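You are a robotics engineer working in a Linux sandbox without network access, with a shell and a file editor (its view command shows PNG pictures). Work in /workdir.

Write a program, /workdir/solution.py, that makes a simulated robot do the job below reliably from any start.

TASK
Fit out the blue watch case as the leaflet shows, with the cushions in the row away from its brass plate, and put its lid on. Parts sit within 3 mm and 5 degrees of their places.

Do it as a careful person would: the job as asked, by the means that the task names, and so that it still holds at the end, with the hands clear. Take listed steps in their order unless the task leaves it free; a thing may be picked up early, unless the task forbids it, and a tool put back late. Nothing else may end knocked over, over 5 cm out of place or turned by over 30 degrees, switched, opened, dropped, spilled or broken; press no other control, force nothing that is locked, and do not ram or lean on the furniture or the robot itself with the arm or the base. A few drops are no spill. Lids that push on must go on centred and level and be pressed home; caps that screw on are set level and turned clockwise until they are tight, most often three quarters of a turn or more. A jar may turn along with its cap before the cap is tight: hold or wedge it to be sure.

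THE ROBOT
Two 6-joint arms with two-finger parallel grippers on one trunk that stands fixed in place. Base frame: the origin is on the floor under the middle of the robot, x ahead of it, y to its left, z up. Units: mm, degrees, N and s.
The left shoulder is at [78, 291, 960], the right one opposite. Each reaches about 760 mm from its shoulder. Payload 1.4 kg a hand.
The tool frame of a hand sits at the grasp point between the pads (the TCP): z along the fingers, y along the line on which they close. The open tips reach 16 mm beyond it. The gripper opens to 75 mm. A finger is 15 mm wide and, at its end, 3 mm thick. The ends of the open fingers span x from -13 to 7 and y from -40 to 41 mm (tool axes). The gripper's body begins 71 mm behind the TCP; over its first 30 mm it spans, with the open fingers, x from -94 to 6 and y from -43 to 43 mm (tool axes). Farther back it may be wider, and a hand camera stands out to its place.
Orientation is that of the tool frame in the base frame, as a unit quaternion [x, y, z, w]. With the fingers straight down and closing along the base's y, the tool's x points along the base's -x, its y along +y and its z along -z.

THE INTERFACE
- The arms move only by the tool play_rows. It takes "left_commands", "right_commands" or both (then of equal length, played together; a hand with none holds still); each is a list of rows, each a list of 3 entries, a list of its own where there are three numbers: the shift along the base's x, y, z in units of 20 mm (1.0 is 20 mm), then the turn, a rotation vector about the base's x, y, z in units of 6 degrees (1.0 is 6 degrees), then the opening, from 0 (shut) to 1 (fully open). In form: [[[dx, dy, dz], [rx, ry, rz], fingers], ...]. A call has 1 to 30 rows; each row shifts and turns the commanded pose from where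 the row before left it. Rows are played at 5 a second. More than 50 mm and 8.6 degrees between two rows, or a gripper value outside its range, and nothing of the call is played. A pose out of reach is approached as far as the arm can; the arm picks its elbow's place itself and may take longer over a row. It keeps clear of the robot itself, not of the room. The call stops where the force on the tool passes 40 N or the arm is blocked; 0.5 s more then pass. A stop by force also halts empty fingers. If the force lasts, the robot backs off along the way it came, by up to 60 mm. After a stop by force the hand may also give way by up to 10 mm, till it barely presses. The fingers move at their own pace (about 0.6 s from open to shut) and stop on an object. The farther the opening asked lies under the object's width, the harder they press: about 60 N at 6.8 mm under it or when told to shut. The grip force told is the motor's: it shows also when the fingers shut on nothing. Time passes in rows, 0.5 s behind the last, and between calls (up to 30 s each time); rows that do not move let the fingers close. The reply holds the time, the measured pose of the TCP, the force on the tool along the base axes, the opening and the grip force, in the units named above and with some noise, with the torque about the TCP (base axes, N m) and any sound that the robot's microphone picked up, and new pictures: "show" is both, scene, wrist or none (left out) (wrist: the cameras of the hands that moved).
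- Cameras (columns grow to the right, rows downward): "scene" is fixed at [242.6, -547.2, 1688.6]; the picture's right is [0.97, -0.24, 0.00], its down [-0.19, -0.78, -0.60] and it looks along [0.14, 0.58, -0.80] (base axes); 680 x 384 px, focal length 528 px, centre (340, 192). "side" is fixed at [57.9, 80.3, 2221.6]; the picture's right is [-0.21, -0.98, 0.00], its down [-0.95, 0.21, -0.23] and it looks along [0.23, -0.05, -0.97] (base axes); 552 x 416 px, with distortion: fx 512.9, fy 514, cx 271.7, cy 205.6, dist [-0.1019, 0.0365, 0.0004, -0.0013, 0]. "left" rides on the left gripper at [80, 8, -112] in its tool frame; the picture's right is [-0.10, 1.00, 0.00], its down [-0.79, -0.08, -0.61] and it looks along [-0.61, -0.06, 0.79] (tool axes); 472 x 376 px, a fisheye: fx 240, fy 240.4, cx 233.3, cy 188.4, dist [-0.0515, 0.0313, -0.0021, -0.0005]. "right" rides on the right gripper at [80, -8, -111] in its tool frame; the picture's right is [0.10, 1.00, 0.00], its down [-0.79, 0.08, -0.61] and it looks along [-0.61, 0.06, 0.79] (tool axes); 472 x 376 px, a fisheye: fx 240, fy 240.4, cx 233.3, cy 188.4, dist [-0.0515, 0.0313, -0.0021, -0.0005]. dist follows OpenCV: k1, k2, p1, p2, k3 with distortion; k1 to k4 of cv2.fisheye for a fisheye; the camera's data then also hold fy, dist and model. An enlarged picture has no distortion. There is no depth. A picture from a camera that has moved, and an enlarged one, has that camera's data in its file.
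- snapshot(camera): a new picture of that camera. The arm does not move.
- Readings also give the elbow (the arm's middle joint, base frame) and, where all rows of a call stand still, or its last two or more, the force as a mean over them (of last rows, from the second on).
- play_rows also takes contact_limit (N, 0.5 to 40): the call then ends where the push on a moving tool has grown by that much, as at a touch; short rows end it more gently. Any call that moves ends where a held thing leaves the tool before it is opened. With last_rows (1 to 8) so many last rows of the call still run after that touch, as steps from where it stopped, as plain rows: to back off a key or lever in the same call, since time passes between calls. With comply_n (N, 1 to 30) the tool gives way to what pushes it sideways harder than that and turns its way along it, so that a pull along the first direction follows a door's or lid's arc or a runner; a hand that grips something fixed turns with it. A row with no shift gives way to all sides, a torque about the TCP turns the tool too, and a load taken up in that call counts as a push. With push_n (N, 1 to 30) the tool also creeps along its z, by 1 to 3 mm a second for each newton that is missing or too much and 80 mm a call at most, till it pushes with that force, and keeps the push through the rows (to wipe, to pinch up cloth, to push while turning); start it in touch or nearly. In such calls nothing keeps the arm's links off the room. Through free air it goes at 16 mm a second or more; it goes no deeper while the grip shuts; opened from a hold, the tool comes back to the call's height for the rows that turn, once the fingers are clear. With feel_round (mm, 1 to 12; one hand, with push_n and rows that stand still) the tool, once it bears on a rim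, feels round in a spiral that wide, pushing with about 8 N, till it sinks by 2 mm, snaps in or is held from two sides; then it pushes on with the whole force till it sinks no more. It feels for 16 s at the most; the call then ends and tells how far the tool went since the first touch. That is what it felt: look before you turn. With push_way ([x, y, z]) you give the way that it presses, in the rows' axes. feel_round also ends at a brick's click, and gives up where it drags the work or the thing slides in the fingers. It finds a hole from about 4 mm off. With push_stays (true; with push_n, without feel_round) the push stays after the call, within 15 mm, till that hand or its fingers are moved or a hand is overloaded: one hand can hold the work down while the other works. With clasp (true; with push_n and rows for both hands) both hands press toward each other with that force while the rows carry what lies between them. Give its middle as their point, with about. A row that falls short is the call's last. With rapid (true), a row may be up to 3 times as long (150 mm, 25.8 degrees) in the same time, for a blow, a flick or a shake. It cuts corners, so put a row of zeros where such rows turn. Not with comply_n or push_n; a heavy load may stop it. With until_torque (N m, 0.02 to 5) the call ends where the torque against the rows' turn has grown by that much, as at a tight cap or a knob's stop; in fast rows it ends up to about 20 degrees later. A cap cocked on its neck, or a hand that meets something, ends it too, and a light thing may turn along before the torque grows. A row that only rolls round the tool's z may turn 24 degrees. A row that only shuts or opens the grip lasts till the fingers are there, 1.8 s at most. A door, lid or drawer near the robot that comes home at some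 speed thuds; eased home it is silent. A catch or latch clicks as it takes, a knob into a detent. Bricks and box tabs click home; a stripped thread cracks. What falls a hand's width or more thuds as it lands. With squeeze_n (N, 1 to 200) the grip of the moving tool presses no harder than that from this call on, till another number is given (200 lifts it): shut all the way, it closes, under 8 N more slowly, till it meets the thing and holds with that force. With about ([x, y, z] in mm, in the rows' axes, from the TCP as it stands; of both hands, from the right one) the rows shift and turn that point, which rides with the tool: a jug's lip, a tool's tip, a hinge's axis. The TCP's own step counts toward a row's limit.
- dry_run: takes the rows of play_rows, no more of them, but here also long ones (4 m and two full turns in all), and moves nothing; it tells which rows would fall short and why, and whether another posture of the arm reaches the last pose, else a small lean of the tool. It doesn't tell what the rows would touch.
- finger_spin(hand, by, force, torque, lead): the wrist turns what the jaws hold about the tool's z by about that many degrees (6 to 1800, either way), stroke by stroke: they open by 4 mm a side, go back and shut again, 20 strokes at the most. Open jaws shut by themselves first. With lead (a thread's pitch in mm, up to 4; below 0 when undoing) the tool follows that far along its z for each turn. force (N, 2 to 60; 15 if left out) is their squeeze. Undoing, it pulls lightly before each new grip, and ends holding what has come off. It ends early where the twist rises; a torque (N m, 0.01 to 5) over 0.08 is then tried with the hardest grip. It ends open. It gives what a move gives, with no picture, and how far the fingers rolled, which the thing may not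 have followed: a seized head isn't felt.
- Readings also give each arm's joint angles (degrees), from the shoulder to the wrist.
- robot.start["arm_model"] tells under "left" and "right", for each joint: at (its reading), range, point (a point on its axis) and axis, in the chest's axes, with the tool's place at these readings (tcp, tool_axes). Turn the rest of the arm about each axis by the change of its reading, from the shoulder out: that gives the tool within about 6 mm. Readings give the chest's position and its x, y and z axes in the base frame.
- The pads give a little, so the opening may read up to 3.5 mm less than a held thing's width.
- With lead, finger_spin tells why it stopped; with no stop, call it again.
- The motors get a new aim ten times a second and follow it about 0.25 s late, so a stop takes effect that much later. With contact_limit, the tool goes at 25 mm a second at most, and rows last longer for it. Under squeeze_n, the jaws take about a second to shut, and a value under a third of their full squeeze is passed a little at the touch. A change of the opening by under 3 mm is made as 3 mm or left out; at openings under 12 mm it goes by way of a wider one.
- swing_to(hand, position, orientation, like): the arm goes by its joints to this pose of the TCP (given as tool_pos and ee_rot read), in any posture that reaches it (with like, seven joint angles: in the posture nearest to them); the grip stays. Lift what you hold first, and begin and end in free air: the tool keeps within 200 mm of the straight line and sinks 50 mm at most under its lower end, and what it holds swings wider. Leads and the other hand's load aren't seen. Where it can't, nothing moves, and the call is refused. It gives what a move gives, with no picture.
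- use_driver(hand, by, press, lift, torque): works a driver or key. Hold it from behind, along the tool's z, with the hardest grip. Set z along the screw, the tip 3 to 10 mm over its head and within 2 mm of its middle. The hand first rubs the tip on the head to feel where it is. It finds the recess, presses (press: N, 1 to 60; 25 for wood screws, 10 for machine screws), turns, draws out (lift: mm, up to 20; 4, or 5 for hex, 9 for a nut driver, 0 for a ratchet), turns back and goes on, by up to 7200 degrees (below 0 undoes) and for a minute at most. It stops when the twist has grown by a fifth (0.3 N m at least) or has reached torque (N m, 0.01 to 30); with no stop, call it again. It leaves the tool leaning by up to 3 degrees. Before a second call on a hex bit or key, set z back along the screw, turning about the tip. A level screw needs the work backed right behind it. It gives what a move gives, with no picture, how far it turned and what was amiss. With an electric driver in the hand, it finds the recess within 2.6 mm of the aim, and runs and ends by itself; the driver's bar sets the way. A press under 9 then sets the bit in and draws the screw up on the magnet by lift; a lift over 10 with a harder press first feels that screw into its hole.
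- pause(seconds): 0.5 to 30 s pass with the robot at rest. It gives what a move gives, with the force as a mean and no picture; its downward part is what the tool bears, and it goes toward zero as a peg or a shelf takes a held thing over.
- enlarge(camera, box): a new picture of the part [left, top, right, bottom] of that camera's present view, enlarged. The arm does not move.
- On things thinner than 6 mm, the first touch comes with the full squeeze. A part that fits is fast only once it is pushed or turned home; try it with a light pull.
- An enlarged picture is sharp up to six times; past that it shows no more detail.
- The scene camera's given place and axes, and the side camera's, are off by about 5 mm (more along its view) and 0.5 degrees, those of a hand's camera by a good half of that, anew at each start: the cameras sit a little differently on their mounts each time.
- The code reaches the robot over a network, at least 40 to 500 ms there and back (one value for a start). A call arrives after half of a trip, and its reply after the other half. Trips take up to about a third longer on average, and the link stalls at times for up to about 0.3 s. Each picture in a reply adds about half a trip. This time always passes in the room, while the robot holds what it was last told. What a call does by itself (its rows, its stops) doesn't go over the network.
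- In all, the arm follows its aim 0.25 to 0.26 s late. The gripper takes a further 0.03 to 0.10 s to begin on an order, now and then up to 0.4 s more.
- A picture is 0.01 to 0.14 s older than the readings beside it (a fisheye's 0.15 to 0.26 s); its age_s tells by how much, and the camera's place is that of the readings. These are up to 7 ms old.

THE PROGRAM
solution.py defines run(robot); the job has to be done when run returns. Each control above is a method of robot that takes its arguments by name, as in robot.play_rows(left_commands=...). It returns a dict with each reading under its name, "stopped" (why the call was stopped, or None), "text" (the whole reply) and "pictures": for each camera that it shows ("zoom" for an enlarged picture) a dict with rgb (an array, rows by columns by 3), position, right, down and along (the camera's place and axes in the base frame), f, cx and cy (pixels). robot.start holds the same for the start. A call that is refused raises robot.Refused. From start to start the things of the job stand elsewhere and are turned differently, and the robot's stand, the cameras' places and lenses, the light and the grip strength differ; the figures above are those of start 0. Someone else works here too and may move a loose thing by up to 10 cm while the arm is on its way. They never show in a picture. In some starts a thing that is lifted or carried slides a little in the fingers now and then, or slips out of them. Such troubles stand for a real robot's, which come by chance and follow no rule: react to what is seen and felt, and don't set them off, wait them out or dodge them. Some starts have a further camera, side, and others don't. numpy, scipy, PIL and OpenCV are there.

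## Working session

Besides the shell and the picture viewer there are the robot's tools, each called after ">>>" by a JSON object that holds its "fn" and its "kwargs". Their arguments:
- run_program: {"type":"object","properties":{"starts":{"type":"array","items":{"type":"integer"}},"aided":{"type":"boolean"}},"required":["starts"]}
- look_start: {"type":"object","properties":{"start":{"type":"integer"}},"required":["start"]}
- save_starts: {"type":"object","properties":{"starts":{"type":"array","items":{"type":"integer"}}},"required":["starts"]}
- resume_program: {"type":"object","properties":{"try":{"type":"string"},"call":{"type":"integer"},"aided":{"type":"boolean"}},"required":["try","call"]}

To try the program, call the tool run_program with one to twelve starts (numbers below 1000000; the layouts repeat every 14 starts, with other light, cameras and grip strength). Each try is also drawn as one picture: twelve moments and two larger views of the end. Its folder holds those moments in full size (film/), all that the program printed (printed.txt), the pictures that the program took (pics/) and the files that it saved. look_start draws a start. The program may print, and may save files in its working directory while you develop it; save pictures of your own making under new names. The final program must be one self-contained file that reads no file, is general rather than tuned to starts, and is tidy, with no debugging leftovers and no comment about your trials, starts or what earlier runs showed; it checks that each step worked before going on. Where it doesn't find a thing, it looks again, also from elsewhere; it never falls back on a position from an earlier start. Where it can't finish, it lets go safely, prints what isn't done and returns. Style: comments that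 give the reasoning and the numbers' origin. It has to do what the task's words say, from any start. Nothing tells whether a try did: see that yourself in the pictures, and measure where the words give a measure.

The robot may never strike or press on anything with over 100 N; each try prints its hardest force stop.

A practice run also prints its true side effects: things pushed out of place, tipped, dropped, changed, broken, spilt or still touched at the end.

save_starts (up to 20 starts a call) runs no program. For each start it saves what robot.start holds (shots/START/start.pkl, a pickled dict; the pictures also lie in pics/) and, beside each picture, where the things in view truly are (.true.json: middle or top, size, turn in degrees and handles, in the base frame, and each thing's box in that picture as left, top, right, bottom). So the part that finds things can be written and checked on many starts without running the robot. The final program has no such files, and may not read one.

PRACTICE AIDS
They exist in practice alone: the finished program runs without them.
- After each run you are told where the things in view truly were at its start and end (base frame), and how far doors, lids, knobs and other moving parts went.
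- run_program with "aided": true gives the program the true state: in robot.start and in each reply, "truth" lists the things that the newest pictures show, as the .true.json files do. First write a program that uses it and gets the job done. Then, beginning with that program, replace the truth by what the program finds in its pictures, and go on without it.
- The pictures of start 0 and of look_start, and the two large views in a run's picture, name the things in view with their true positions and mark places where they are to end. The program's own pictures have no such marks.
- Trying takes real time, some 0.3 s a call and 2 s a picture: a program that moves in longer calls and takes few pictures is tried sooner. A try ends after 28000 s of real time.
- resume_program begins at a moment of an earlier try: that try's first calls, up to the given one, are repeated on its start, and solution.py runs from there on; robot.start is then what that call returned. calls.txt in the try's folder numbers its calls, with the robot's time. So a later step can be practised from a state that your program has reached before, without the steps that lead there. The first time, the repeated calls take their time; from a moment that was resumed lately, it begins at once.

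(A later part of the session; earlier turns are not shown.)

```bash
cd /workdir; cat src/job.py
```

```text
from fit import *
# ------------------------------------------------------------------------------------------------
# The job
# ------------------------------------------------------------------------------------------------

PARK = {side: pose([270, sign * 450, 980], hand_axes(sign * 30, 0)) for side, sign in (('left', 1), ('right', -1))}
# Where the hands look from: x, y, z, heading, lean. The first four show the whole table.
VIEWS = [('left', 340, 260, 970, 0, 0), ('left', 470, 260, 990, 0, 12),
         ('right', 340, -160, 970, 0, 0), ('right', 470, -160, 990, 0, 12),
         ('right', 400, -20, 950, 30, 5), ('right', 400, -300, 970, -15, 5),
         ('left', 400, 420, 970, 20, 5), ('left', 400, 110, 950, -25, 5),
         ('left', 560, 330, 960, 0, 25), ('left', 290, 200, 940, -20, -10),
         ('right', 560, -230, 960, 0, 25), ('right', 290, -200, 940, 20, -10)]
SQUEEZE = {'cushion': 5, 'roll': 20, 'pad': 25, 'coffer': 25, 'case': 30}      # N; the others take the full grip
TOLERANCE = np.array([2.7] * 3 + [4.5] * 3)     # mm and degrees: the task's, less the pictures' error
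PATIENCE = 12               # moves and setbacks in a row that bring no new part into the case


class Job:
    def __init__(self, robot):
        hands = []
        for side in PIVOT:
            hands.append(Hand(side, reading(robot.start, side), camera_pose(robot.start['pictures'][side])))
            hands[-1].set_gap(robot.start[side + '_finger_gap'])
        self.case, self.holder = Node('case'), Node('holder')
        self.parts = [Node(kind) for kind, _ in SEATS]
        # Big things are looked for first, as they hide the small ones and tell most about the hand's error.
        self.world = World(hands, [self.case, self.holder] + sorted(self.parts, key=lambda part: part.kind != 'lid'))
        for divider, y in zip(self.parts, HOLDER_SLOTS):
            divider.parent, divider.local = self.holder, pose([0, y, HOLDER_FOOT])
            self.world.loosen(divider, [1, 0.3, 0.2, 1, 0.1, 0.2])
        self.arms = {hand.kind: Arm(robot, self.world, hand) for hand in hands}
        self.picture = self.colours = self.planner = self.move = self.unchecked = None
        self.plate = np.zeros(3)        # the sum of what the pictures say of the way that the brass plate faces
        self.seated = {}                # for each step that is done, the move that did it
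        self.redone, self.unsure = [], set()    # steps that were undone, and those whose part still sits badly
        self.troubled, self.idle = False, 0

    # -------------------------------------------------------------------------------------- seeing

    def missing(self):
        return [thing for thing in self.world.things if thing.local is None]

    def carrier(self):
        return next((arm for arm in self.arms.values() if arm.load), None)

    def look(self, arm, pushed=False, trusted=()):
        """Take a picture and fit the world to it. What plainly isn't where it was is looked for anew."""
        world, carrier = self.world, self.carrier()
        self.picture = arm.picture()
        for thing in world.known():
            if thing.parent is None:
                world.loosen(thing, level(2, 0.7) if pushed and thing is self.case else level(0.3, 0.15))
        if carrier:
            world.loosen(carrier.load, [0.15, 0.05, 0.15, 0.05, 0.15, 0.05])
        dbg_held(carrier)
        world.fit(self.picture, world.known() + arm.hand.fingers)
        if carrier:     # now and then its load slides down in the fingers by some mm
            down = np.r_[-carrier.hand.T[2, :3] * [1, 0, 1], 0, 0, 0]
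            self.refit(carrier.load, np.vstack([6 * down, np.diag([0.4, 0.1, 0.4, 0.1, 0.7, 0.1])]), 0.5)
        dbg_held(carrier, self.picture)
        self.colours = Colours(self.picture)
        for thing in world.known():
            if thing.parent is None and thing not in trusted:
                self.confirm(thing)
        given_up = {'long divider', 'short divider'}    # these don't stand on the table
        for thing in self.missing():
            if thing.kind not in given_up and not find(world, self.colours, thing):
                given_up.add(thing.kind)
        if self.case.sightings and not self.seated:
            self.plate += self.colours.plate_side(world, self.case)
            dbg('plate', self.plate * 10)
        dbg_look(self, arm)

    def refit(self, thing, spreads, least=FOUND, turn=np.eye(4)):
        """See whether clearly more of a thing's edges fit the last picture some way off; if so it is there."""
        world, family = self.world, self.world.family(thing)
        before, (share, count) = world.save(), world.match(self.picture, family)
        thing.local = thing.local @ turn
        world.loosen(thing, spreads)
        world.fit(self.picture, family)
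        new_share, new_count = world.match(self.picture, family)
        better = new_share > least and new_share * new_count > (share + 0.12) * count + 2
        dbg_refit(thing, better, share, count, new_share, new_count, before[1][world.nodes.index(thing)]['local'])
        if not better:
            world.restore(before)
        return better

    def confirm(self, thing):
        """Follow a thing that has been moved, and forget one that the last picture should show but doesn't."""
        family, shape = self.world.family(thing), thing.shape
        shown = self.colours.shown(family)
        if shown > 0.5 and thing.fallen:    # which way up it lies may show only from near by
            self.refit(thing, leeway(shape, thing.T, 1, 2), turn=overturns(shape)[2])
        share, count = self.world.match(self.picture, family)
        steep = unit(self.picture.camera[:3, 3] - thing.T[:3, 3])[2] > 0.3      # a flat view tells little
        if shown < 0.5 or count < 15:
            return
        if share > FOUND:
            thing.sightings += 1
        elif not self.refit(thing, leeway(shape, thing.T, 6, 8 if thing.kind in SMALL else 2)):
            if shown > 0.7 and steep and (share < 0.45 or not thing.sightings):
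                dbg('lost', thing.kind, thing.T[:3, 3])
                self.world.forget(thing)

    def expect(self, thing, planned):
        if thing not in self.world.known() or norm(twist_to(planned, thing.T)) > 20:
            raise Trouble(f'the {thing.kind} has been moved')

    def doubtful(self):
        """Each loose thing has to be seen twice."""
        return [thing for thing in self.world.things if thing.parent is None and not thing.sightings]

    def survey(self):
        """Look round till everything is found and the plate's side is clear; for a lost thing, first near its last place."""
        views, shots = VIEWS, []
        if self.planner and self.doubtful():
            thing = self.doubtful()[0]
            last = (thing.last_seen if thing.local is None else thing.T)[:2, 3]
            views = sorted(VIEWS, key=lambda view: norm(last - view[1:3] - [40, 0]))
        for side, x, y, z, heading, lean in views:
            if not self.doubtful() and (self.planner or abs(self.plate @ self.case.T[:3, 1]) > 0.5):
                break
            self.travel(self.arms[side], pose([x, y, z], hand_axes(heading, lean)), 75)
            self.look(self.arms[side])
            self.picture.hand = copy.deepcopy(self.picture.hand)    # the picture is kept, and the hand moves on
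            shots.append(self.colours)
            for part in self.parts if self.planner and len(shots) > 1 else ():
                if part in self.doubtful():
                    find_fallen(self.world, shots[-4:], part)
        if self.missing() and not self.planner:
            raise Trouble('not found: ' + ', '.join(thing.kind for thing in self.missing()))
        if self.case.local is None:
            raise Trouble('not found: case')
        if not self.seated and self.plate @ self.case.T[:3, 1] > 0:
            self.world.set(self.case, self.case.T @ pose(yaw=180), None, level(3, 1))
        self.planner = self.planner or Planner(self.world, self.case)

    def overlook(self, leans):
        """Point a hand at the case from 150 mm off, with the first of these leans at which one can."""
        middle = apply(self.case.T, 20 * UP)
        for lean, side in itertools.product(leans, sorted(PIVOT, key=lambda side: norm(middle - PIVOT[side]))):
            x, y, _ = middle - PIVOT[side]
            view = pose(middle, hand_axes(np.degrees(np.arctan2(y, x)), lean)) @ pose([15, 0, -150])
            if self.arms[side].hand.spare(view[None])[0] > 15:
                break
        self.travel(self.arms[side], view, 75)
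        self.look(self.arms[side])

    def sits(self, move, strict=False):
        """Whether the last picture shows the part in its seat. One that is not is entered where it is."""
        thing = move.thing
        if thing not in self.world.known():
            raise Trouble('the case has been moved')
        share, count = self.world.match(self.picture, [thing])
        if count > 15 and share < FOUND:
            self.refit(thing, [3, 3, 8, 4, 4, 3] if thing.kind in SMALL else [1, 1, 6, 1.5, 1.5, 0.5])
        off = twist_to(move.goal, thing.local)
        dbg('  seated', thing.kind, off, share, count)
        return (abs(off) < TOLERANCE).all() and not (strict and thing.kind == 'cushion' and abs(off[0]) > 2)

    def check(self):
        """A part that seems to sit badly gets a second look. So does the lid, and before it all that was in doubt
        and the cushions, which have room to be pushed aside. A divider that has reached the floor is in its slots."""
        last = self.unchecked
        kind = last.thing.kind
        moves = [last] if kind == 'lid' or kind in SMALL and not self.sits(last, True) else []
        if len(self.seated) == len(SEATS) - 1:
            moves += [move for seat, move in self.seated.items()
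                      if (move.thing.kind == 'cushion' or seat in self.unsure) and move not in moves]
        for move in moves:
            self.world.loosen(move.thing, [1.5, 0.5, 0.5, 0.5, 0.5, 1])
        if moves:
            self.overlook((30, 40, 50) if kind == 'lid' else (10, 20, 30, 40))
        for move in moves:
            self.unsure.discard(move.seat)
            if self.sits(move, move is last):
                continue
            if self.redone.count(move.seat) < 2 and np.isfinite(self.planner.to_seat([move.thing], move.seat).cost):
                print(f'The {move.thing.kind} sits badly, and is taken out again.')
                self.redone.append(self.seated.pop(move.seat).seat)
            elif not self.sits(move):
                self.unsure.add(move.seat)
        self.unchecked = None

    # -------------------------------------------------------------------------------------- moving

    def travel(self, arm, jaws, opening=None, helper=None):
        """One arm works at a time; unless the other helps, it waits at its own side."""
        for other in self.arms.values():
            if other not in (arm, helper):
                self.park(other)
        if opening and not arm.load:
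            arm.opening = opening
        arm.travel(jaws, self.planner and self.planner.leaflet)

    def park(self, arm):
        if norm(twist_to(arm.hand.read, PARK[arm.side])[:3]) > 40:
            arm.travel(PARK[arm.side], self.planner and self.planner.leaflet)

    def take(self, move):
        """Grip a thing and lift it, or take it over from the other hand."""
        thing, world, hand = move.thing, self.world, move.hand
        arm, giver, planned = self.arms[hand.kind], self.carrier(), thing.T
        awry = giver or thing.fallen
        edgewise = abs(move.local[2, 1]) > 0.5      # then the fingertips have to bear on the table
        hidden = world.known() if giver else []     # as the other arm may hide anything
        self.travel(arm, over(planned @ move.local, HOVER), move.opening, giver)
        self.look(arm, trusted=hidden)
        self.expect(thing, planned)
        arm.go(over(thing.T @ move.local, 16), 2 * SLOW)
        arm.go(over(thing.T @ move.local, -5 if edgewise else 1.5))     # the hand sinks by about 1.5 as the jaws bite
        dbg('grip error', twist_to(thing.T @ move.local, hand.jaws.T), arm.felt)
        arm.set_fingers(0, 20 if edgewise else SQUEEZE.get(thing.kind, 200))
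        if move.width / 4 < hand.gap < move.width + 4:
            if thing.kind in SMALL or awry:
                self.square(thing, hand)
            world.loosen(thing, leeway(thing.shape, thing.T, 1, 8 if move.rough else 2))
            self.look(arm, trusted=hidden + [thing])
        else:
            self.planner.doubt(move)
            if thing.parent is None:
                world.forget(thing)
        if thing not in world.known() or not move.width / 4 < hand.gap < move.width + 4:
            arm.set_fingers(move.opening)
            arm.go(over(hand.jaws.T, 20))
            raise Trouble(f'the grip on the {thing.kind} missed')
        dbg('gap', hand.gap, move.width, 'in hand', twist_to(inv(move.local), inv(hand.jaws.T) @ thing.T))
        world.set(thing, thing.T, hand, np.array([0.5, 0.15, 0.5, 0.2, 0.3, 0.15]) * (4 if awry else 1))
        given, self.move = self.move, move
        if giver:
            giver.set_fingers(given.opening)
            giver.go(giver.hand.jaws.T @ pose(-60 * UP), 2 * SLOW)
        elif thing is not self.case:
            arm.rise(20)

    @staticmethod
    def square(thing, hand):
        """The jaws draw a light thing to their middle and turn it square. A cushion they also squash."""
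        T, shape, jaws = thing.T, thing.shape, hand.jaws.T
        across = unit(jaws[:3, 1] * [1, 1, not lies_flat(shape, T)])
        along, middle = across @ T[:3, :3], apply(T, shape.centre)
        k = abs(along).argmax()
        turn = np.degrees(np.cross(T[:3, k] * np.sign(along[k]), across))
        shift = across * (across @ (apply(jaws, TIP * UP) - middle))
        T = pose(middle + shift, rot(turn) @ T[:3, :3]) @ pose(-shape.centre)
        thing.local = inv(thing.parent.T) @ T if thing.parent else T
        if thing.kind == 'cushion':
            thing.shape = cushion_shape(np.where(np.arange(3) == k, (hand.gap + 0.5) / (shape.high - shape.low), 1))

    def let_go(self, arm, T, parent, spreads):
        """Open the hand, and enter its load at that pose."""
        thing = arm.load
        thing.shape = SHAPES[thing.kind]
        self.world.set(thing, T, parent, spreads)
        arm.set_fingers(float(release(self.move.width)))

    def put_down(self, arm, goal):
        """Set the load on the table; the case only slides there."""
        thing, move = arm.load, self.move

        def on_table(T):
            return laid_down(thing.shape, T) if lies_flat(thing.shape, goal) else T

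        def resting():
            """The jaws go where they were planned to; the thing keeps any turn that it took in them."""
            return arm.jaws_for(on_table(goal @ move.local @ inv(arm.hand.jaws.T) @ thing.T))

        if thing is self.case:
            arm.go(resting())
        else:
            self.travel(arm, raised(resting(), 25))
            self.look(arm)
            arm.go(raised(resting(), 8))
            arm.go(raised(resting(), -1), CREEP)
        dbg('put down at', twist_to(goal, thing.T))
        self.let_go(arm, on_table(thing.T), None, level(2, 2))
        arm.rise(HOVER, 2 * SLOW)
        self.look(arm)

    def put_back(self, arm):
        """Return the load to where it was taken from, so that it can be taken anew."""
        parent, local = self.move.origin
        if parent is None:
            return self.put_down(arm, local)
        if parent.local is None:
            raise Trouble(f'not found: {parent.kind}')
        planned, height = parent.T, local[2, 3]
        self.travel(arm, arm.jaws_for(raised(planned @ local, 35)))
        self.look(arm)
        self.expect(parent, planned)
        Fitting(parent, arm, local, None).pass_through((height + 35, 0, 0), (height - 3, 0, 0))
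        self.let_go(arm, parent.T @ local, parent, [1.5, 0.5, 2, 1, 1, 0.5])
        arm.rise(HOVER, 2 * SLOW)

    def seat(self, arm, move):
        """Bring the load into its seat. False if it can't be done with this grip."""
        thing, planned = move.thing, self.case.T

        def look(pushed=False):
            self.look(arm, pushed)
            self.expect(self.case, planned)

        def drop():
            grip = inv(thing.T) @ arm.hand.jaws.T
            if np.isinf(reach_cost(arm.hand, (self.case.T @ entering(thing.kind, move.goal) @ grip)[None], 40, -6))[0]:
                return np.inf
            return self.planner.drop(thing, move.goal, grip[None], np.array([move.width]))[0]

        if drop() > DROP + 1:
            return False
        above = raised(move.goal, RIM + 28 - move.goal[2, 3])
        if thing.kind == 'lid':     # it hides what is under it, so the case is first looked at from beside
            side = np.sign(apply(inv(planned), PIVOT[arm.side])[1])
            self.travel(arm, arm.jaws_for(planned @ pose([0, side * 110, 20]) @ above))
            look()
            arm.go(arm.jaws_for(self.case.T @ above), 2 * SLOW)
        else:
            self.travel(arm, arm.jaws_for(planned @ above))
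            look()
        while move.attempts < len(AIMS) and drop() <= DROP + 1:
            move.attempts += 1
            if Fitting(self.case, arm, move.goal, look).enter(move.attempts - 1, drop):
                break
        else:
            return False
        spreads = [0.5, 0.3, 2, 0.5, 1, 0.1] if 'divider' in thing.kind else [1, 1, 1, 1, 1, 1]
        self.seated[move.seat] = self.unchecked = move
        self.let_go(arm, self.case.T @ move.goal, self.case, abs(np.kron(np.eye(2), move.goal[:3, :3]) @ spreads))
        arm.rise(2 * HOVER if thing.kind == 'lid' else HOVER, 2 * SLOW)
        self.look(arm, pushed=True)
        return True

    def recover(self):
        """After a setback: see what the hands still hold, and lift them clear."""
        for arm in self.arms.values():
            arm.settle()
            thing = arm.load
            if thing is self.case:
                self.let_go(arm, laid_down(thing.shape, thing.T), None, level(10, 5))
            elif thing and arm.hand.gap < self.move.width / 4:
                print(f'The {thing.kind} has slipped out of the hand.')
                thing.shape = SHAPES[thing.kind]
                self.world.forget(thing)
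            if arm.hand.T[2, 3] < SAFE_Z + HOVER:
                arm.rise(HOVER)
        self.troubled = False

    # ------------------------------------------------------------------------------------ deciding

    def next_move(self):
        planner, done = self.planner, [move.thing for move in self.seated.values()]
        seats = [seat for seat in range(len(SEATS)) if seat not in self.seated]
        loose = [part for part in self.parts if part not in done and part in self.world.known()]
        fallen = [part for part in loose if part.fallen]
        things = fallen or [part for part in loose if part.kind == SEATS[seats[0]][0]]
        if not things:
            raise Trouble(f'not found: {SEATS[seats[0]][0]}')
        pressed = self.idle and planner.case_room() < 1     # failed attempts drag the case along
        if not fallen and (not self.seated or pressed or planner.case_cost(self.case.T[None], seats[:1])[0] > 4):
            move = planner.shift_case(seats)
            if move.cost < -5:
                return move
        things = [part for part in things if part.parent is self.case] or things     # one that sits badly comes first
        seat = next(seat for seat in seats if SEATS[seat][0] == things[0].kind)
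        move = planner.rescue(things[0], seat) if fallen else planner.to_seat(things, seat)
        if np.isinf(move.cost):
            others = [part for part in loose if part.kind in SMALL and part is not things[0]]
            move = cheapest([move] + planner.make_room(things[0], others))
        if np.isinf(move.cost):
            if fallen:      # it may lie otherwise than it seemed to
                self.world.forget(fallen[0])
            raise Trouble(f'no hand can take the {things[0].kind} to its place')
        return move

    def carry(self):
        """Make the next move, or go on with the one under way."""
        if not self.carrier():
            move = self.next_move()
            dbg_move(move)
            self.take(move)
        if self.move.then:
            self.travel(self.carrier(), self.carrier().jaws_for(self.move.goal))
            self.look(self.carrier())
            dbg_move(self.move.then)
            self.take(self.move.then)
        move, arm = self.move, self.carrier()
        if move.seat is None:
            self.put_down(arm, move.goal)
        elif not self.seat(arm, move):
            print(f'The {move.thing.kind} does not go in as it is held, and is put back.')
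            self.planner.doubt(move)
            self.put_back(arm)

    def run(self):
        most = 0
        while (len(self.seated) < len(SEATS) or self.unchecked) and self.idle < PATIENCE:
            dbg_checkpoint(self)
            try:
                if self.troubled:
                    self.recover()
                self.survey()
                if not self.unchecked:
                    self.carry()
                if self.unchecked:
                    self.check()
            except Trouble as trouble:
                print(f'Setback: {trouble}.')
                self.troubled = True
            most, self.idle = (len(self.seated), 0) if len(self.seated) > most else (most, self.idle + 1)
        self.finish()

    def finish(self):
        """Lay down anything that is still held, take the hands away and report."""
        try:
            if self.troubled:
                self.recover()
            if self.carrier():
                self.put_back(self.carrier())
            for arm in self.arms.values():
                self.park(arm)
        except Trouble as trouble:
            print(f'Setback: {trouble}.')
        undone = [kind for seat, (kind, _) in enumerate(SEATS) if seat not in self.seated or seat in self.unsure]
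        print('Not in place: ' + ', '.join(undone) + '.' if undone else 'The case is fitted out and its lid is on.')


def run(robot):
    Job(robot).run()
```

```bash
cd /workdir; cat src/geo.py src/shapes.py src/kin.py src/vis.py
```

```text
import copy
import itertools

import cv2
import numpy as np
from scipy.linalg import block_diag
from scipy.ndimage import gaussian_filter1d, maximum_filter
from scipy.spatial import ConvexHull
from scipy.spatial.transform import Rotation

# ------------------------------------------------------------------------------------------------
# Poses: 4 x 4 matrices, in mm and degrees. A twist is a shift followed by a rotation vector.
# ------------------------------------------------------------------------------------------------

UP = np.array([0.0, 0.0, 1.0])


def rot(vector):
    matrices = Rotation.from_rotvec(np.reshape(vector, (-1, 3)), degrees=True).as_matrix()
    return matrices.reshape(np.shape(vector) + (3,))


def rotvec(matrix):
    return Rotation.from_matrix(matrix[:3, :3]).as_rotvec(degrees=True)


def pose(place=(0, 0, 0), axes=None, yaw=0.0):
    """One pose, or a stack of them for a stack of places."""
    T = np.tile(np.eye(4), np.shape(place)[:-1] + (1, 1))
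    T[..., :3, :3] = rot(np.multiply.outer(yaw, UP)) if axes is None else axes
    T[..., :3, 3] = place
    return T


def inv(T):
    return np.linalg.inv(T)


def apply(T, points):
    """Points carried by one pose, or by each of a stack of poses."""
    if T.ndim > 2 and np.ndim(points) > 1:
        return points @ np.swapaxes(T[..., :3, :3], -1, -2) + T[..., None, :3, 3]
    return np.asarray(points, float) @ np.swapaxes(T[..., :3, :3], -1, -2) + T[..., :3, 3]


def nudged(T, twist):
    """T shifted and turned about its own origin, along the axes that T is given in."""
    return pose(T[..., :3, 3] + twist[..., :3], rot(twist[..., 3:]) @ T[..., :3, :3])


def twist_to(A, B):
    """The twist for which nudged(A, twist) is B."""
    return np.r_[B[:3, 3] - A[:3, 3], rotvec(B[:3, :3] @ A[:3, :3].T)]


def raised(T, height):
    return pose([0, 0, height]) @ T


def yaw_of(T):
    return np.degrees(np.arctan2(T[1, 0], T[0, 0]))


def wrap(angle, period=360.0):
    return (angle + period / 2) % period - period / 2


def dot(a, b):
    return (a * b).sum(-1)


def norm(v):
    return np.linalg.norm(v, axis=-1)


def unit(v):
    return v / (norm(v)[..., None] + 1e-12)
from geo import *
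# ------------------------------------------------------------------------------------------------
# Shapes: a few convex solids each, with the origin under the thing's middle. All sizes were
# measured in enlarged pictures of the hand cameras.
# ------------------------------------------------------------------------------------------------

TABLE_Z = 740.0
MAT = 0.8                       # things stand this deep in the cutting mat
FLOOR, SHELL, RIM = 6.0, 29.0, 36.0     # heights in the case: floor, blue shell, tan liner
PITCH = 60.0                    # of the slots in the liner
HOLDER_SLOTS = (48.0, 16.0, -16.0, -48.0)   # the long divider stands in the first
HOLDER_FOOT = 8.0

# Colours of faces that look up, in the light in which the mat has the first of them.
COLOURS = {'mat': (86, 90, 90), 'wood': (195, 148, 85), 'paper': (195, 188, 175), 'tan': (152, 128, 90),
           'blue': (50, 62, 79), 'brown': (120, 88, 58), 'steel': (150, 143, 131), 'red': (120, 48, 47),
           'grey': (80, 80, 78), 'green': (52, 91, 61), 'cream': (200, 186, 158), 'black': (70, 68, 66),
           'brass': (165, 132, 60), 'strap': (140, 92, 58)}
PAINTS = list(COLOURS)


class Solid:
    """The convex hull of some points: its faces for rays and clearances, its edges for matching."""

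    def __init__(self, points, paint, matched=True):
        self.points = np.asarray(points, float)
        self.paint = PAINTS.index(paint)
        hull = ConvexHull(self.points)
        self.planes = hull.equations[np.unique(hull.equations.round(4), axis=0, return_index=True)[1]]
        self.triangles, self.normals = self.points[hull.simplices], hull.equations[:, :3]
        self.low, self.high = self.points.min(0), self.points.max(0)
        self.centre = (self.low + self.high) / 2
        self.radius = norm(self.points - self.centre).max()
        self.edges = []
        for a, (ends, neighbours) in enumerate(zip(hull.simplices, hull.neighbors)):
            for k, b in enumerate(neighbours):
                na, nb = hull.equations[a, :3], hull.equations[b, :3]
                if matched and a < b and na @ nb < 0.9999:
                    self.edges.append(np.r_[self.points[np.delete(ends, k)].ravel(), na, nb])


class Shape:
    def __init__(self, *solids):
        self.solids = solids
        self.points = np.vstack([s.points for s in solids])
        self.low, self.high = self.points.min(0), self.points.max(0)
        self.centre = (self.low + self.high) / 2
        self.edges = np.array([e for s in solids for e in s.edges]).reshape(-1, 4, 3)

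    def skin(self, count, rng):
        """Points spread over the surface, with their normals and paints."""
        triangles, normals, paints = map(np.concatenate, zip(*[
            (s.triangles, s.normals, [s.paint] * len(s.normals)) for s in self.solids]))
        ends = np.cumsum(norm(np.cross(triangles[:, 1] - triangles[:, 0], triangles[:, 2] - triangles[:, 0])))
        which = np.searchsorted(ends, (np.arange(count) + 0.5) / count * ends[-1])
        return np.einsum('nk,nkj->nj', rng.dirichlet([1] * 3, count), triangles[which]), normals[which], paints[which]


def corners(xs, ys, zs):
    return list(itertools.product(xs, ys, zs))


def both(half):
    return -half, half


def prism(outline, ys):
    return [(x, y, z) for x, z in outline for y in ys]


def rounded(hx, hy, radius, zs):
    return [(sx * (hx - radius + radius * np.cos(a)), sy * (hy - radius + radius * np.sin(a)), z)
            for a in np.linspace(0, np.pi / 2, 4) for sx in both(1) for sy in both(1) for z in zs]


def stud(x, y, radius, zs):
    return Solid([(x + radius * np.cos(a), y + radius * np.sin(a), z)
                  for a in np.arange(12) * np.pi / 6 for z in zs], 'brass')


def pieces(half, cuts, width):
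    """What is left of the stretch from -half to half between cuts of that width."""
    ends = [-half] + [cut + side * width / 2 for cut in sorted(cuts) for side in both(1)] + [half]
    return zip(ends[::2], ends[1::2])


def case_shape():
    """236 x 116 inside. The liner is 3.5 thick, with slots of 5 whose mouths flare by 1."""
    solids = [Solid(corners(both(121.5), both(61.5), (1, FLOOR)), 'tan'),
              Solid(corners(both(22), (-67.5, -66.5), (8, 24)), 'brass', matched=False)]
    shell = np.array(rounded(126.5, 66.5, 3, (0, SHELL)))
    for axis, inner, half, slots in ((1, 58, 121.5, (-PITCH, 0, PITCH)), (0, 118, 61.5, (0,))):
        for side in both(1):
            outside = shell[shell[:, axis] * side > 0]
            inside = outside.copy()
            inside[:, axis] = side * (inner + 3.5)
            solids.append(Solid(np.vstack([outside, inside]), 'blue'))
            faces = (side * inner, side * (inner + 3.5))
            for (a, b), (c, d) in zip(pieces(half, slots, 5), pieces(half, slots, 7)):
                piece = np.array(corners((a, b), faces, (FLOOR, RIM - 1)) + corners((c, d), faces, (RIM,)))
                solids.append(Solid(piece[:, [1 - axis, axis, 2]], 'tan'))
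    return Shape(*solids)


def divider_shape(half, notches, whole, notched):
    return Shape(Solid(corners(both(half), both(2), whole), 'brown'),
                 *[Solid(corners(xs, both(2), notched), 'brown') for xs in pieces(half, notches, 5)])


def cushion_shape(scale=1.0, radius=8.6):
    points = []
    for a in np.linspace(0, np.pi / 2, 5):
        inset, rise = radius * (1 - np.cos(a)), radius * (1 - np.sin(a))
        points += rounded(21.9 - inset, 27 - inset, radius - inset, (rise, 42.5 - rise))
    return Shape(Solid(np.unique(np.round(points, 6), axis=0) * scale, 'cream'))


def roll_shape(radius=9.0):
    crown = [(radius * np.cos(a), 41.2 - radius + radius * np.sin(a)) for a in np.linspace(0, np.pi, 13)]
    return Shape(Solid(prism(crown + [(-radius, 0), (radius, 0)], both(27.5)), 'red'))


def lid_shape():
    """The strap is 16 wide and 4 thick, and arches 27 above the lid."""
    arch = [(61, 32.5), (44, 32.5), (29, 50.3), (0, 55.5)]
    links = [[(side * x, z - down) for x, z in ends for down in (0, 4)]
             for side in both(1) for ends in zip(arch, arch[1:])]
    return Shape(Solid(rounded(126.4, 66.5, 3, (0, 28.5)), 'blue'),
                 *[Solid(prism(link, both(8.1)), 'strap') for link in links])


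def holder_shape():
    return Shape(Solid(corners(both(50), both(60), (0, 4.7)), 'steel'),
                 *[Solid(corners((x - 6, x + 6), ys, (4.7, 17.7)), 'steel')
                   for x in both(42) for ys in pieces(60, HOLDER_SLOTS, 6)])


# A finger at its tip, knee and root, in the tool's axes: z, from x, to x, inner y, outer y.
FINGER = ((16, -5, 6.2, 0, 2.8), (-12, -29, 7.1, 0.5, 7.2), (-58, -90, 9.9, 1.9, 23.2))


def finger_shape(side):
    tip, knee, root = [corners((x0, x1), (side * y0, side * y1), (z,)) for z, x0, x1, y0, y1 in FINGER]
    return Shape(Solid(tip + knee, 'black'), Solid(knee + root, 'black'))


SHAPES = {
    'case': case_shape(), 'lid': lid_shape(), 'holder': holder_shape(),
    'long divider': divider_shape(120.7, (-PITCH, 0, PITCH), (0, 13.6), (13.6, 27.7)),
    'short divider': divider_shape(60.8, (0,), (14.2, 27.7), (0, 14.2)),
    'cushion': cushion_shape(), 'roll': roll_shape(),
    'pad': Shape(Solid(corners(both(27.4), both(27.4), (0, 39.7)), 'grey'),
                 *[stud(x, y, 3.3, (39, 39.9)) for x in both(11.8) for y in both(11.8)]),
    'coffer': Shape(Solid(corners(both(27.45), both(27.45), (0, 29.6)), 'green'), stud(0, 0, 6.4, (29.6, 42))),
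    'finger -': finger_shape(-1), 'finger +': finger_shape(1),
    'palm': Shape(Solid(corners((-94, 11), both(62), (-101, -56)), 'black', matched=False),
                  Solid(corners((-80, -8), both(36), (-260, -101)), 'black', matched=False)),
}
from geo import *
# ------------------------------------------------------------------------------------------------
# The arm's geometry, as robot.start["arm_model"] gives it for both arms
# ------------------------------------------------------------------------------------------------

PIVOT = {'left': np.array([60.0, 300.0, 960.0]), 'right': np.array([60.0, -300.0, 960.0])}
SHOULDER, UPPER_ARM, FOREARM, KNUCKLE = 20.0, 264.0, 252.25, 74.0
WRIST = np.array([-44.0, 0.0, -166.3])      # where the last two axes cross, in the tool's axes


def hand_axes(heading, lean):
    """Fingers down and leaning forward, toward heading, about the line on which they close."""
    return rot([0, 0, heading]) @ rot([0, -lean, 0]) @ np.diag([-1.0, 1.0, -1.0])


def posture(side, T):
    """For tool poses: a point on each joint's axis, the axes, and the reach that is left (mm)."""
    wrist, z = apply(T, WRIST), T[..., :3, 2]
    out = unit((wrist - PIVOT[side]) * [1, 1, 0])
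    across = np.cross(UP, out)
    link = unit(z - across * dot(z, across)[..., None])
    knuckle, shoulder = wrist - KNUCKLE * link, PIVOT[side] + SHOULDER * out
    span = knuckle - shoulder
    bend = np.arccos(np.clip((dot(span, span) - UPPER_ARM ** 2 - FOREARM ** 2) / (2 * UPPER_ARM * FOREARM), -1, 1))
    lift = (np.arctan2(dot(span, out), span[..., 2])
            - np.arctan2(FOREARM * np.sin(bend), UPPER_ARM + FOREARM * np.cos(bend)))
    elbow = shoulder + UPPER_ARM * (np.sin(lift)[..., None] * out + np.cos(lift)[..., None] * UP)
    swivel = np.cross(across, link)
    elbow_angle = np.degrees(bend) + 13.8       # the forearm is cranked by this much
    pitch = wrap(np.degrees(np.arctan2(dot(link, out), link[..., 2]) - lift) - elbow_angle)
    roll = np.degrees(np.arctan2(dot(np.cross(swivel, T[..., :3, 0]), z), dot(swivel, T[..., :3, 0])))
    # A degree to a joint's end counts like 3 mm to the stretched arm.
    spare = np.min([UPPER_ARM + FOREARM - norm(span), 3 * (88 - abs(pitch)), 3 * (118 - abs(roll)),
                    3 * (165 - elbow_angle), 3 * (80 - np.degrees(np.arcsin(0.9999 * abs(dot(z, across)))))], 0)
    return (PIVOT[side], shoulder, elbow, knuckle, wrist, wrist), (UP, across, across, across, swivel, z), spare
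from shapes import *
# ------------------------------------------------------------------------------------------------
# Seeing: the edges of the shapes are matched to colour steps in a hand camera's picture
# ------------------------------------------------------------------------------------------------

# Colours are compared as logarithms, so that exposure and colour cast drop out of a step. The
# features are brightness and two hues; hue counts for more, as shadows change brightness.
TO_FEATURES = np.array([[1 / 3, 1 / 3, 1 / 3], [1.2, 0, -1.2], [-1.0, 2.0, -1.0]], np.float32).T
LIT = 0.3       # faces whose normal points up by more than this count as level
DARK = 12.0     # added before the logarithm, or the grain would swamp the hue of dark pixels


def features(rgb):
    return np.log(np.asarray(rgb, np.float32) + DARK) @ TO_FEATURES


def expected_colour(paint, normals):
    """The light comes from above: upright faces are less than half as bright as level ones."""
    shade = np.where(normals[:, 2] > LIT, 1.0, 0.46)
    return features(np.array(list(COLOURS.values()))[paint] * shade[:, None])


def sample(image, uv):
    uv = np.asarray(uv, np.float32)
    return cv2.remap(image, uv[..., 0], uv[..., 1], cv2.INTER_LINEAR, borderMode=cv2.BORDER_REPLICATE)


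def camera_pose(data):
    axes = np.array([data['right'], data['down'], data['along']]).T
    return pose(data['position'], Rotation.from_matrix(axes).as_matrix())


class Picture:
    """A fisheye picture, and the hand whose camera took it."""

    def __init__(self, data, hand):
        self.hand = hand
        self.rgb = np.asarray(data['rgb'], np.float32)
        self.size = np.array(self.rgb.shape[1::-1])
        self.focal = np.array([data['f'], data['fy']])
        self.middle = np.array([data['cx'], data['cy']]) - 0.5      # counted from the first pixel's middle
        self.lens = np.r_[data['dist'][::-1], 1]

    @property
    def camera(self):
        return self.hand.T @ self.hand.mount

    def pixels(self, points):
        """Where points of the base frame show, and whether they are in the picture at all."""
        local = apply(inv(self.camera), points)
        off = norm(local[..., :2]) + 1e-9
        angle = np.arctan2(off, local[..., 2])
        uv = self.middle + self.focal * local[..., :2] * (angle * np.polyval(self.lens, angle ** 2) / off)[..., None]
        in_circle = angle < 1.0     # the lens's image circle ends at about 60 degrees
        return uv, in_circle & (uv > 3).all(-1) & (uv < self.size - 4).all(-1)

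    def rays(self, uv):
        xy = (uv - self.middle) / self.focal
        angle = radius = norm(xy) + 1e-9
        for _ in range(6):
            angle = radius / np.polyval(self.lens, angle ** 2)
        return np.c_[xy * (np.sin(angle) / radius)[:, None], np.cos(angle)] @ self.camera[:3, :3].T


def cast(eye, rays, bodies):
    """What each ray meets first: how far off, which body (-1 for none), its paint and its normal."""
    depth = (TABLE_Z + MAT - 0.01 - eye[2]) / np.minimum(rays[:, 2], -1e-3)
    owner, paint, normal = np.full(len(rays), -1), np.zeros(len(rays), int), np.tile(UP, (len(rays), 1))
    for index, body in enumerate(bodies):
        T = body.T
        origin, ways = apply(inv(T), eye), rays @ T[:3, :3]
        for solid in body.shape.solids:
            to = solid.centre - origin
            tangent = to @ to - solid.radius ** 2
            near = np.flatnonzero(ways @ to > (np.sqrt(tangent) if tangent > 0 else -np.inf))
            if not len(near):
                continue
            rate = ways[near] @ solid.planes[:, :3].T
            t = -(solid.planes[:, :3] @ origin + solid.planes[:, 3]) / np.where(abs(rate) < 1e-9, 1e-9, rate)
            entries = np.where(rate <= -1e-9, t, -np.inf)
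            enter, leave = entries.max(1), np.where(rate > -1e-9, t, np.inf).min(1)
            hit = (enter < leave) & (enter > 0) & (enter < depth[near])
            found = near[hit]
            depth[found], owner[found], paint[found] = enter[hit], index, solid.paint
            normal[found] = solid.planes[entries[hit].argmax(1), :3] @ T[:3, :3].T
    return depth, owner, paint, normal


def edge_points(picture, body):
    """Points on those edges of a body that could show, with their directions and how crisp they are."""
    edges, T = body.shape.edges, body.T
    eye = apply(inv(T), picture.camera[:3, 3])
    facing = np.einsum('ekj,ej->ek', edges[:, 2:], eye - edges[:, 0]) > 0
    outline = facing[:, 0] != facing[:, 1]
    crease = dot(edges[:, 2], edges[:, 3]) < 0.75
    lit = edges[:, 2:] @ T[2, :3] > LIT         # on a rounded face the light fades about here
    chosen = outline | facing.all(1) & (crease | (lit[:, 0] != lit[:, 1]))
    a, b = edges[chosen, 0], edges[chosen, 1]
    length = np.arccos(np.clip(dot(unit(a - eye), unit(b - eye)), -1, 1)) * picture.focal[0]
    ends = np.cumsum(length)
    at = np.arange(1.0, ends[-1], np.clip(ends[-1] / 80, 2.5, 5))       # every few pixels
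    which = np.searchsorted(ends, at)
    X = b[which] + ((ends[which] - at) / length[which])[:, None] * (a - b)[which]
    return apply(T, X), unit(b - a)[which] @ T[:3, :3].T, np.where(outline | crease, 1, 0.3)[chosen][which]


class Lines:
    """Short search lines across the visible edges of the matched bodies."""

    def __init__(self, picture, bodies, matched):
        self.picture = picture
        parts = [edge_points(picture, body) for body in matched]
        owner = np.repeat([bodies.index(body) for body in matched], [len(part[0]) for part in parts])
        X, way, crisp = map(np.concatenate, zip(*parts))
        X[:, 2] = np.where(abs(X[:, 2] - TABLE_Z) < MAT, TABLE_Z + MAT, X[:, 2])
        uv, inside = picture.pixels(X)
        owner, X, way, crisp, uv = (each[inside] for each in (owner, X, way, crisp, uv))
        slope = np.stack([picture.pixels(X + 0.05 * axis)[0] - uv for axis in np.eye(3)], 2) / 0.05
        along = unit(np.einsum('nij,nj->ni', slope, way))
        across = along[:, ::-1] * [1, -1]

        # Five rays for each point: is it hidden, what lies on its two sides, is another edge close by?
        eye, offsets = picture.camera[:3, 3], np.array([-2.4, -0.4, 0, 0.4, 2.4])
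        spots = uv[:, None] + offsets[:, None] * across[:, None]
        depth, met, paint, normal = cast(eye, picture.rays(spots.reshape(-1, 2)), bodies)
        depth, met = depth.reshape(-1, 5), met.reshape(-1, 5)
        colour = expected_colour(paint, normal).reshape(-1, 5, 3)
        own = norm(colour[:, 3] - colour[:, 1])
        other = norm(colour[:, 0] - colour[:, 1]) + norm(colour[:, 4] - colour[:, 3])
        keep = ((depth[:, 2] > norm(X - eye) - 0.4) & (met[:, [1, 3]] == owner[:, None]).any(1)
                & (own > 0.12) & (norm(colour[:, 4] - colour[:, 0]) > 0.12))
        self.owner, self.X, self.uv = owner[keep], X[keep], uv[keep]
        self.along, self.across = along[keep], across[keep]
        self.colour, self.bare = colour[keep][:, [0, 4]], met[keep][:, [0, 4]] < 0
        self.gradient = np.einsum('ni,nij->nj', across, slope)[keep]
        self.clean = (crisp * np.minimum(own / 0.5, 1) / (1 + (2.0 * other / (own + 0.1)) ** 2))[keep]

    def jacobian(self, T):
        """Pixels across each edge for a twist of its points about the origin of T."""
        return np.c_[self.gradient, np.cross(self.X - T[:3, 3], self.gradient) * np.pi / 180]

    def scan(self, reach):
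        """Score each pixel along the lines: does the colour step there as it should at that edge?"""
        self.reach = int(reach) + 2
        steps = np.arange(-self.reach - 3, self.reach + 4.0)
        spots = self.uv[:, None] + steps[:, None] * self.across[:, None]
        rgb = np.mean([sample(self.picture.rgb, spots + k * self.along[:, None]) for k in (-1.6, -0.8, 0, 0.8, 1.6)], 0)
        step = gaussian_filter1d(features(rgb), 1.0, axis=1, order=1)[:, 3:-3] * 3.3
        size = norm(step)
        self.score = np.zeros(size.shape)
        for ground in ('mat', 'wood', 'paper'):     # what no shape covers is one of these
            sides = np.where(self.bare[..., None], features(COLOURS[ground]), self.colour)
            wanted = sides[:, 1] - sides[:, 0]
            along = np.maximum(dot(step, unit(wanted)[:, None]), 0)
            full = np.clip(0.45 * norm(wanted), 0.12, 0.4)[:, None]
            self.score = np.maximum(self.score, along / (size + 0.02) * np.minimum(along / full, 1))
        # A step's place is taken from the plain pixel values, in which the blur is symmetric.
        # Where only the hue should step, shadows would mislead, so the hue alone counts.
        wanted = self.colour[:, 1] - self.colour[:, 0]
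        hue = dot(gaussian_filter1d(features(rgb)[..., 1:], 1.0, axis=1, order=1), wanted[:, None, 1:])
        by_hue = (abs(wanted[:, :1]) < 0.2) & (norm(wanted[:, 1:])[:, None] > 0.25)
        plain = np.where(by_hue, abs(hue) * 100, norm(gaussian_filter1d(rgb, 0.8, axis=1, order=1)))
        left, mid, right = plain[:, 2:-4], plain[:, 3:-3], plain[:, 4:-2]
        self.peak = (mid > left) & (mid >= right)
        self.place = steps[3:-3] + np.clip(0.5 * (left - right) / np.minimum(left - 2 * mid + right, -1e-6), -0.5, 0.5)

    def nearest(self, shift, spread):
        """For each line the best step near the given shift: its place and its score."""
        worth = self.peak * self.score * np.exp(-0.5 * ((self.place - shift[:, None]) / spread) ** 2)
        best, rows = worth.argmax(1), np.arange(len(worth))
        return self.place[rows, best], self.score[rows, best] * (worth[rows, best] > 0.02)

    def search(self, J, rng):
        """The unknowns (of unit spread) that put most edges on steps, by sampling ever more narrowly."""
        some = rng.permutation(len(J))[:300]
        score, J = self.score[some], J[some]
        mean = best = np.zeros(J.shape[1])
        cover, starts = np.eye(J.shape[1]) * 1.5, np.arange(len(J)) * score.shape[1]
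        for _ in range(6):
            width = np.sqrt(np.mean(dot(J @ cover, J)))
            soft = gaussian_filter1d(score, np.clip(0.2 * width, 0.6, 3.0), axis=1, mode='constant')
            soft[:, [0, -1]] = 0
            soft /= max(np.percentile(soft.max(1), 80), 1e-3)
            trial = np.vstack([best, rng.multivariate_normal(mean, cover, 200 * J.shape[1])])
            index = np.clip(np.rint(trial @ J.T).astype(int) + self.reach, 0, score.shape[1] - 1)
            merit = soft.ravel()[index + starts].mean(1) - 0.004 * dot(trial, trial)
            elite = trial[np.argsort(-merit)[:25]]
            best, mean = elite[0], elite[:12].mean(0)
            cover = 1.3 * np.cov(elite.T) + 0.03 * cover
        return best
```

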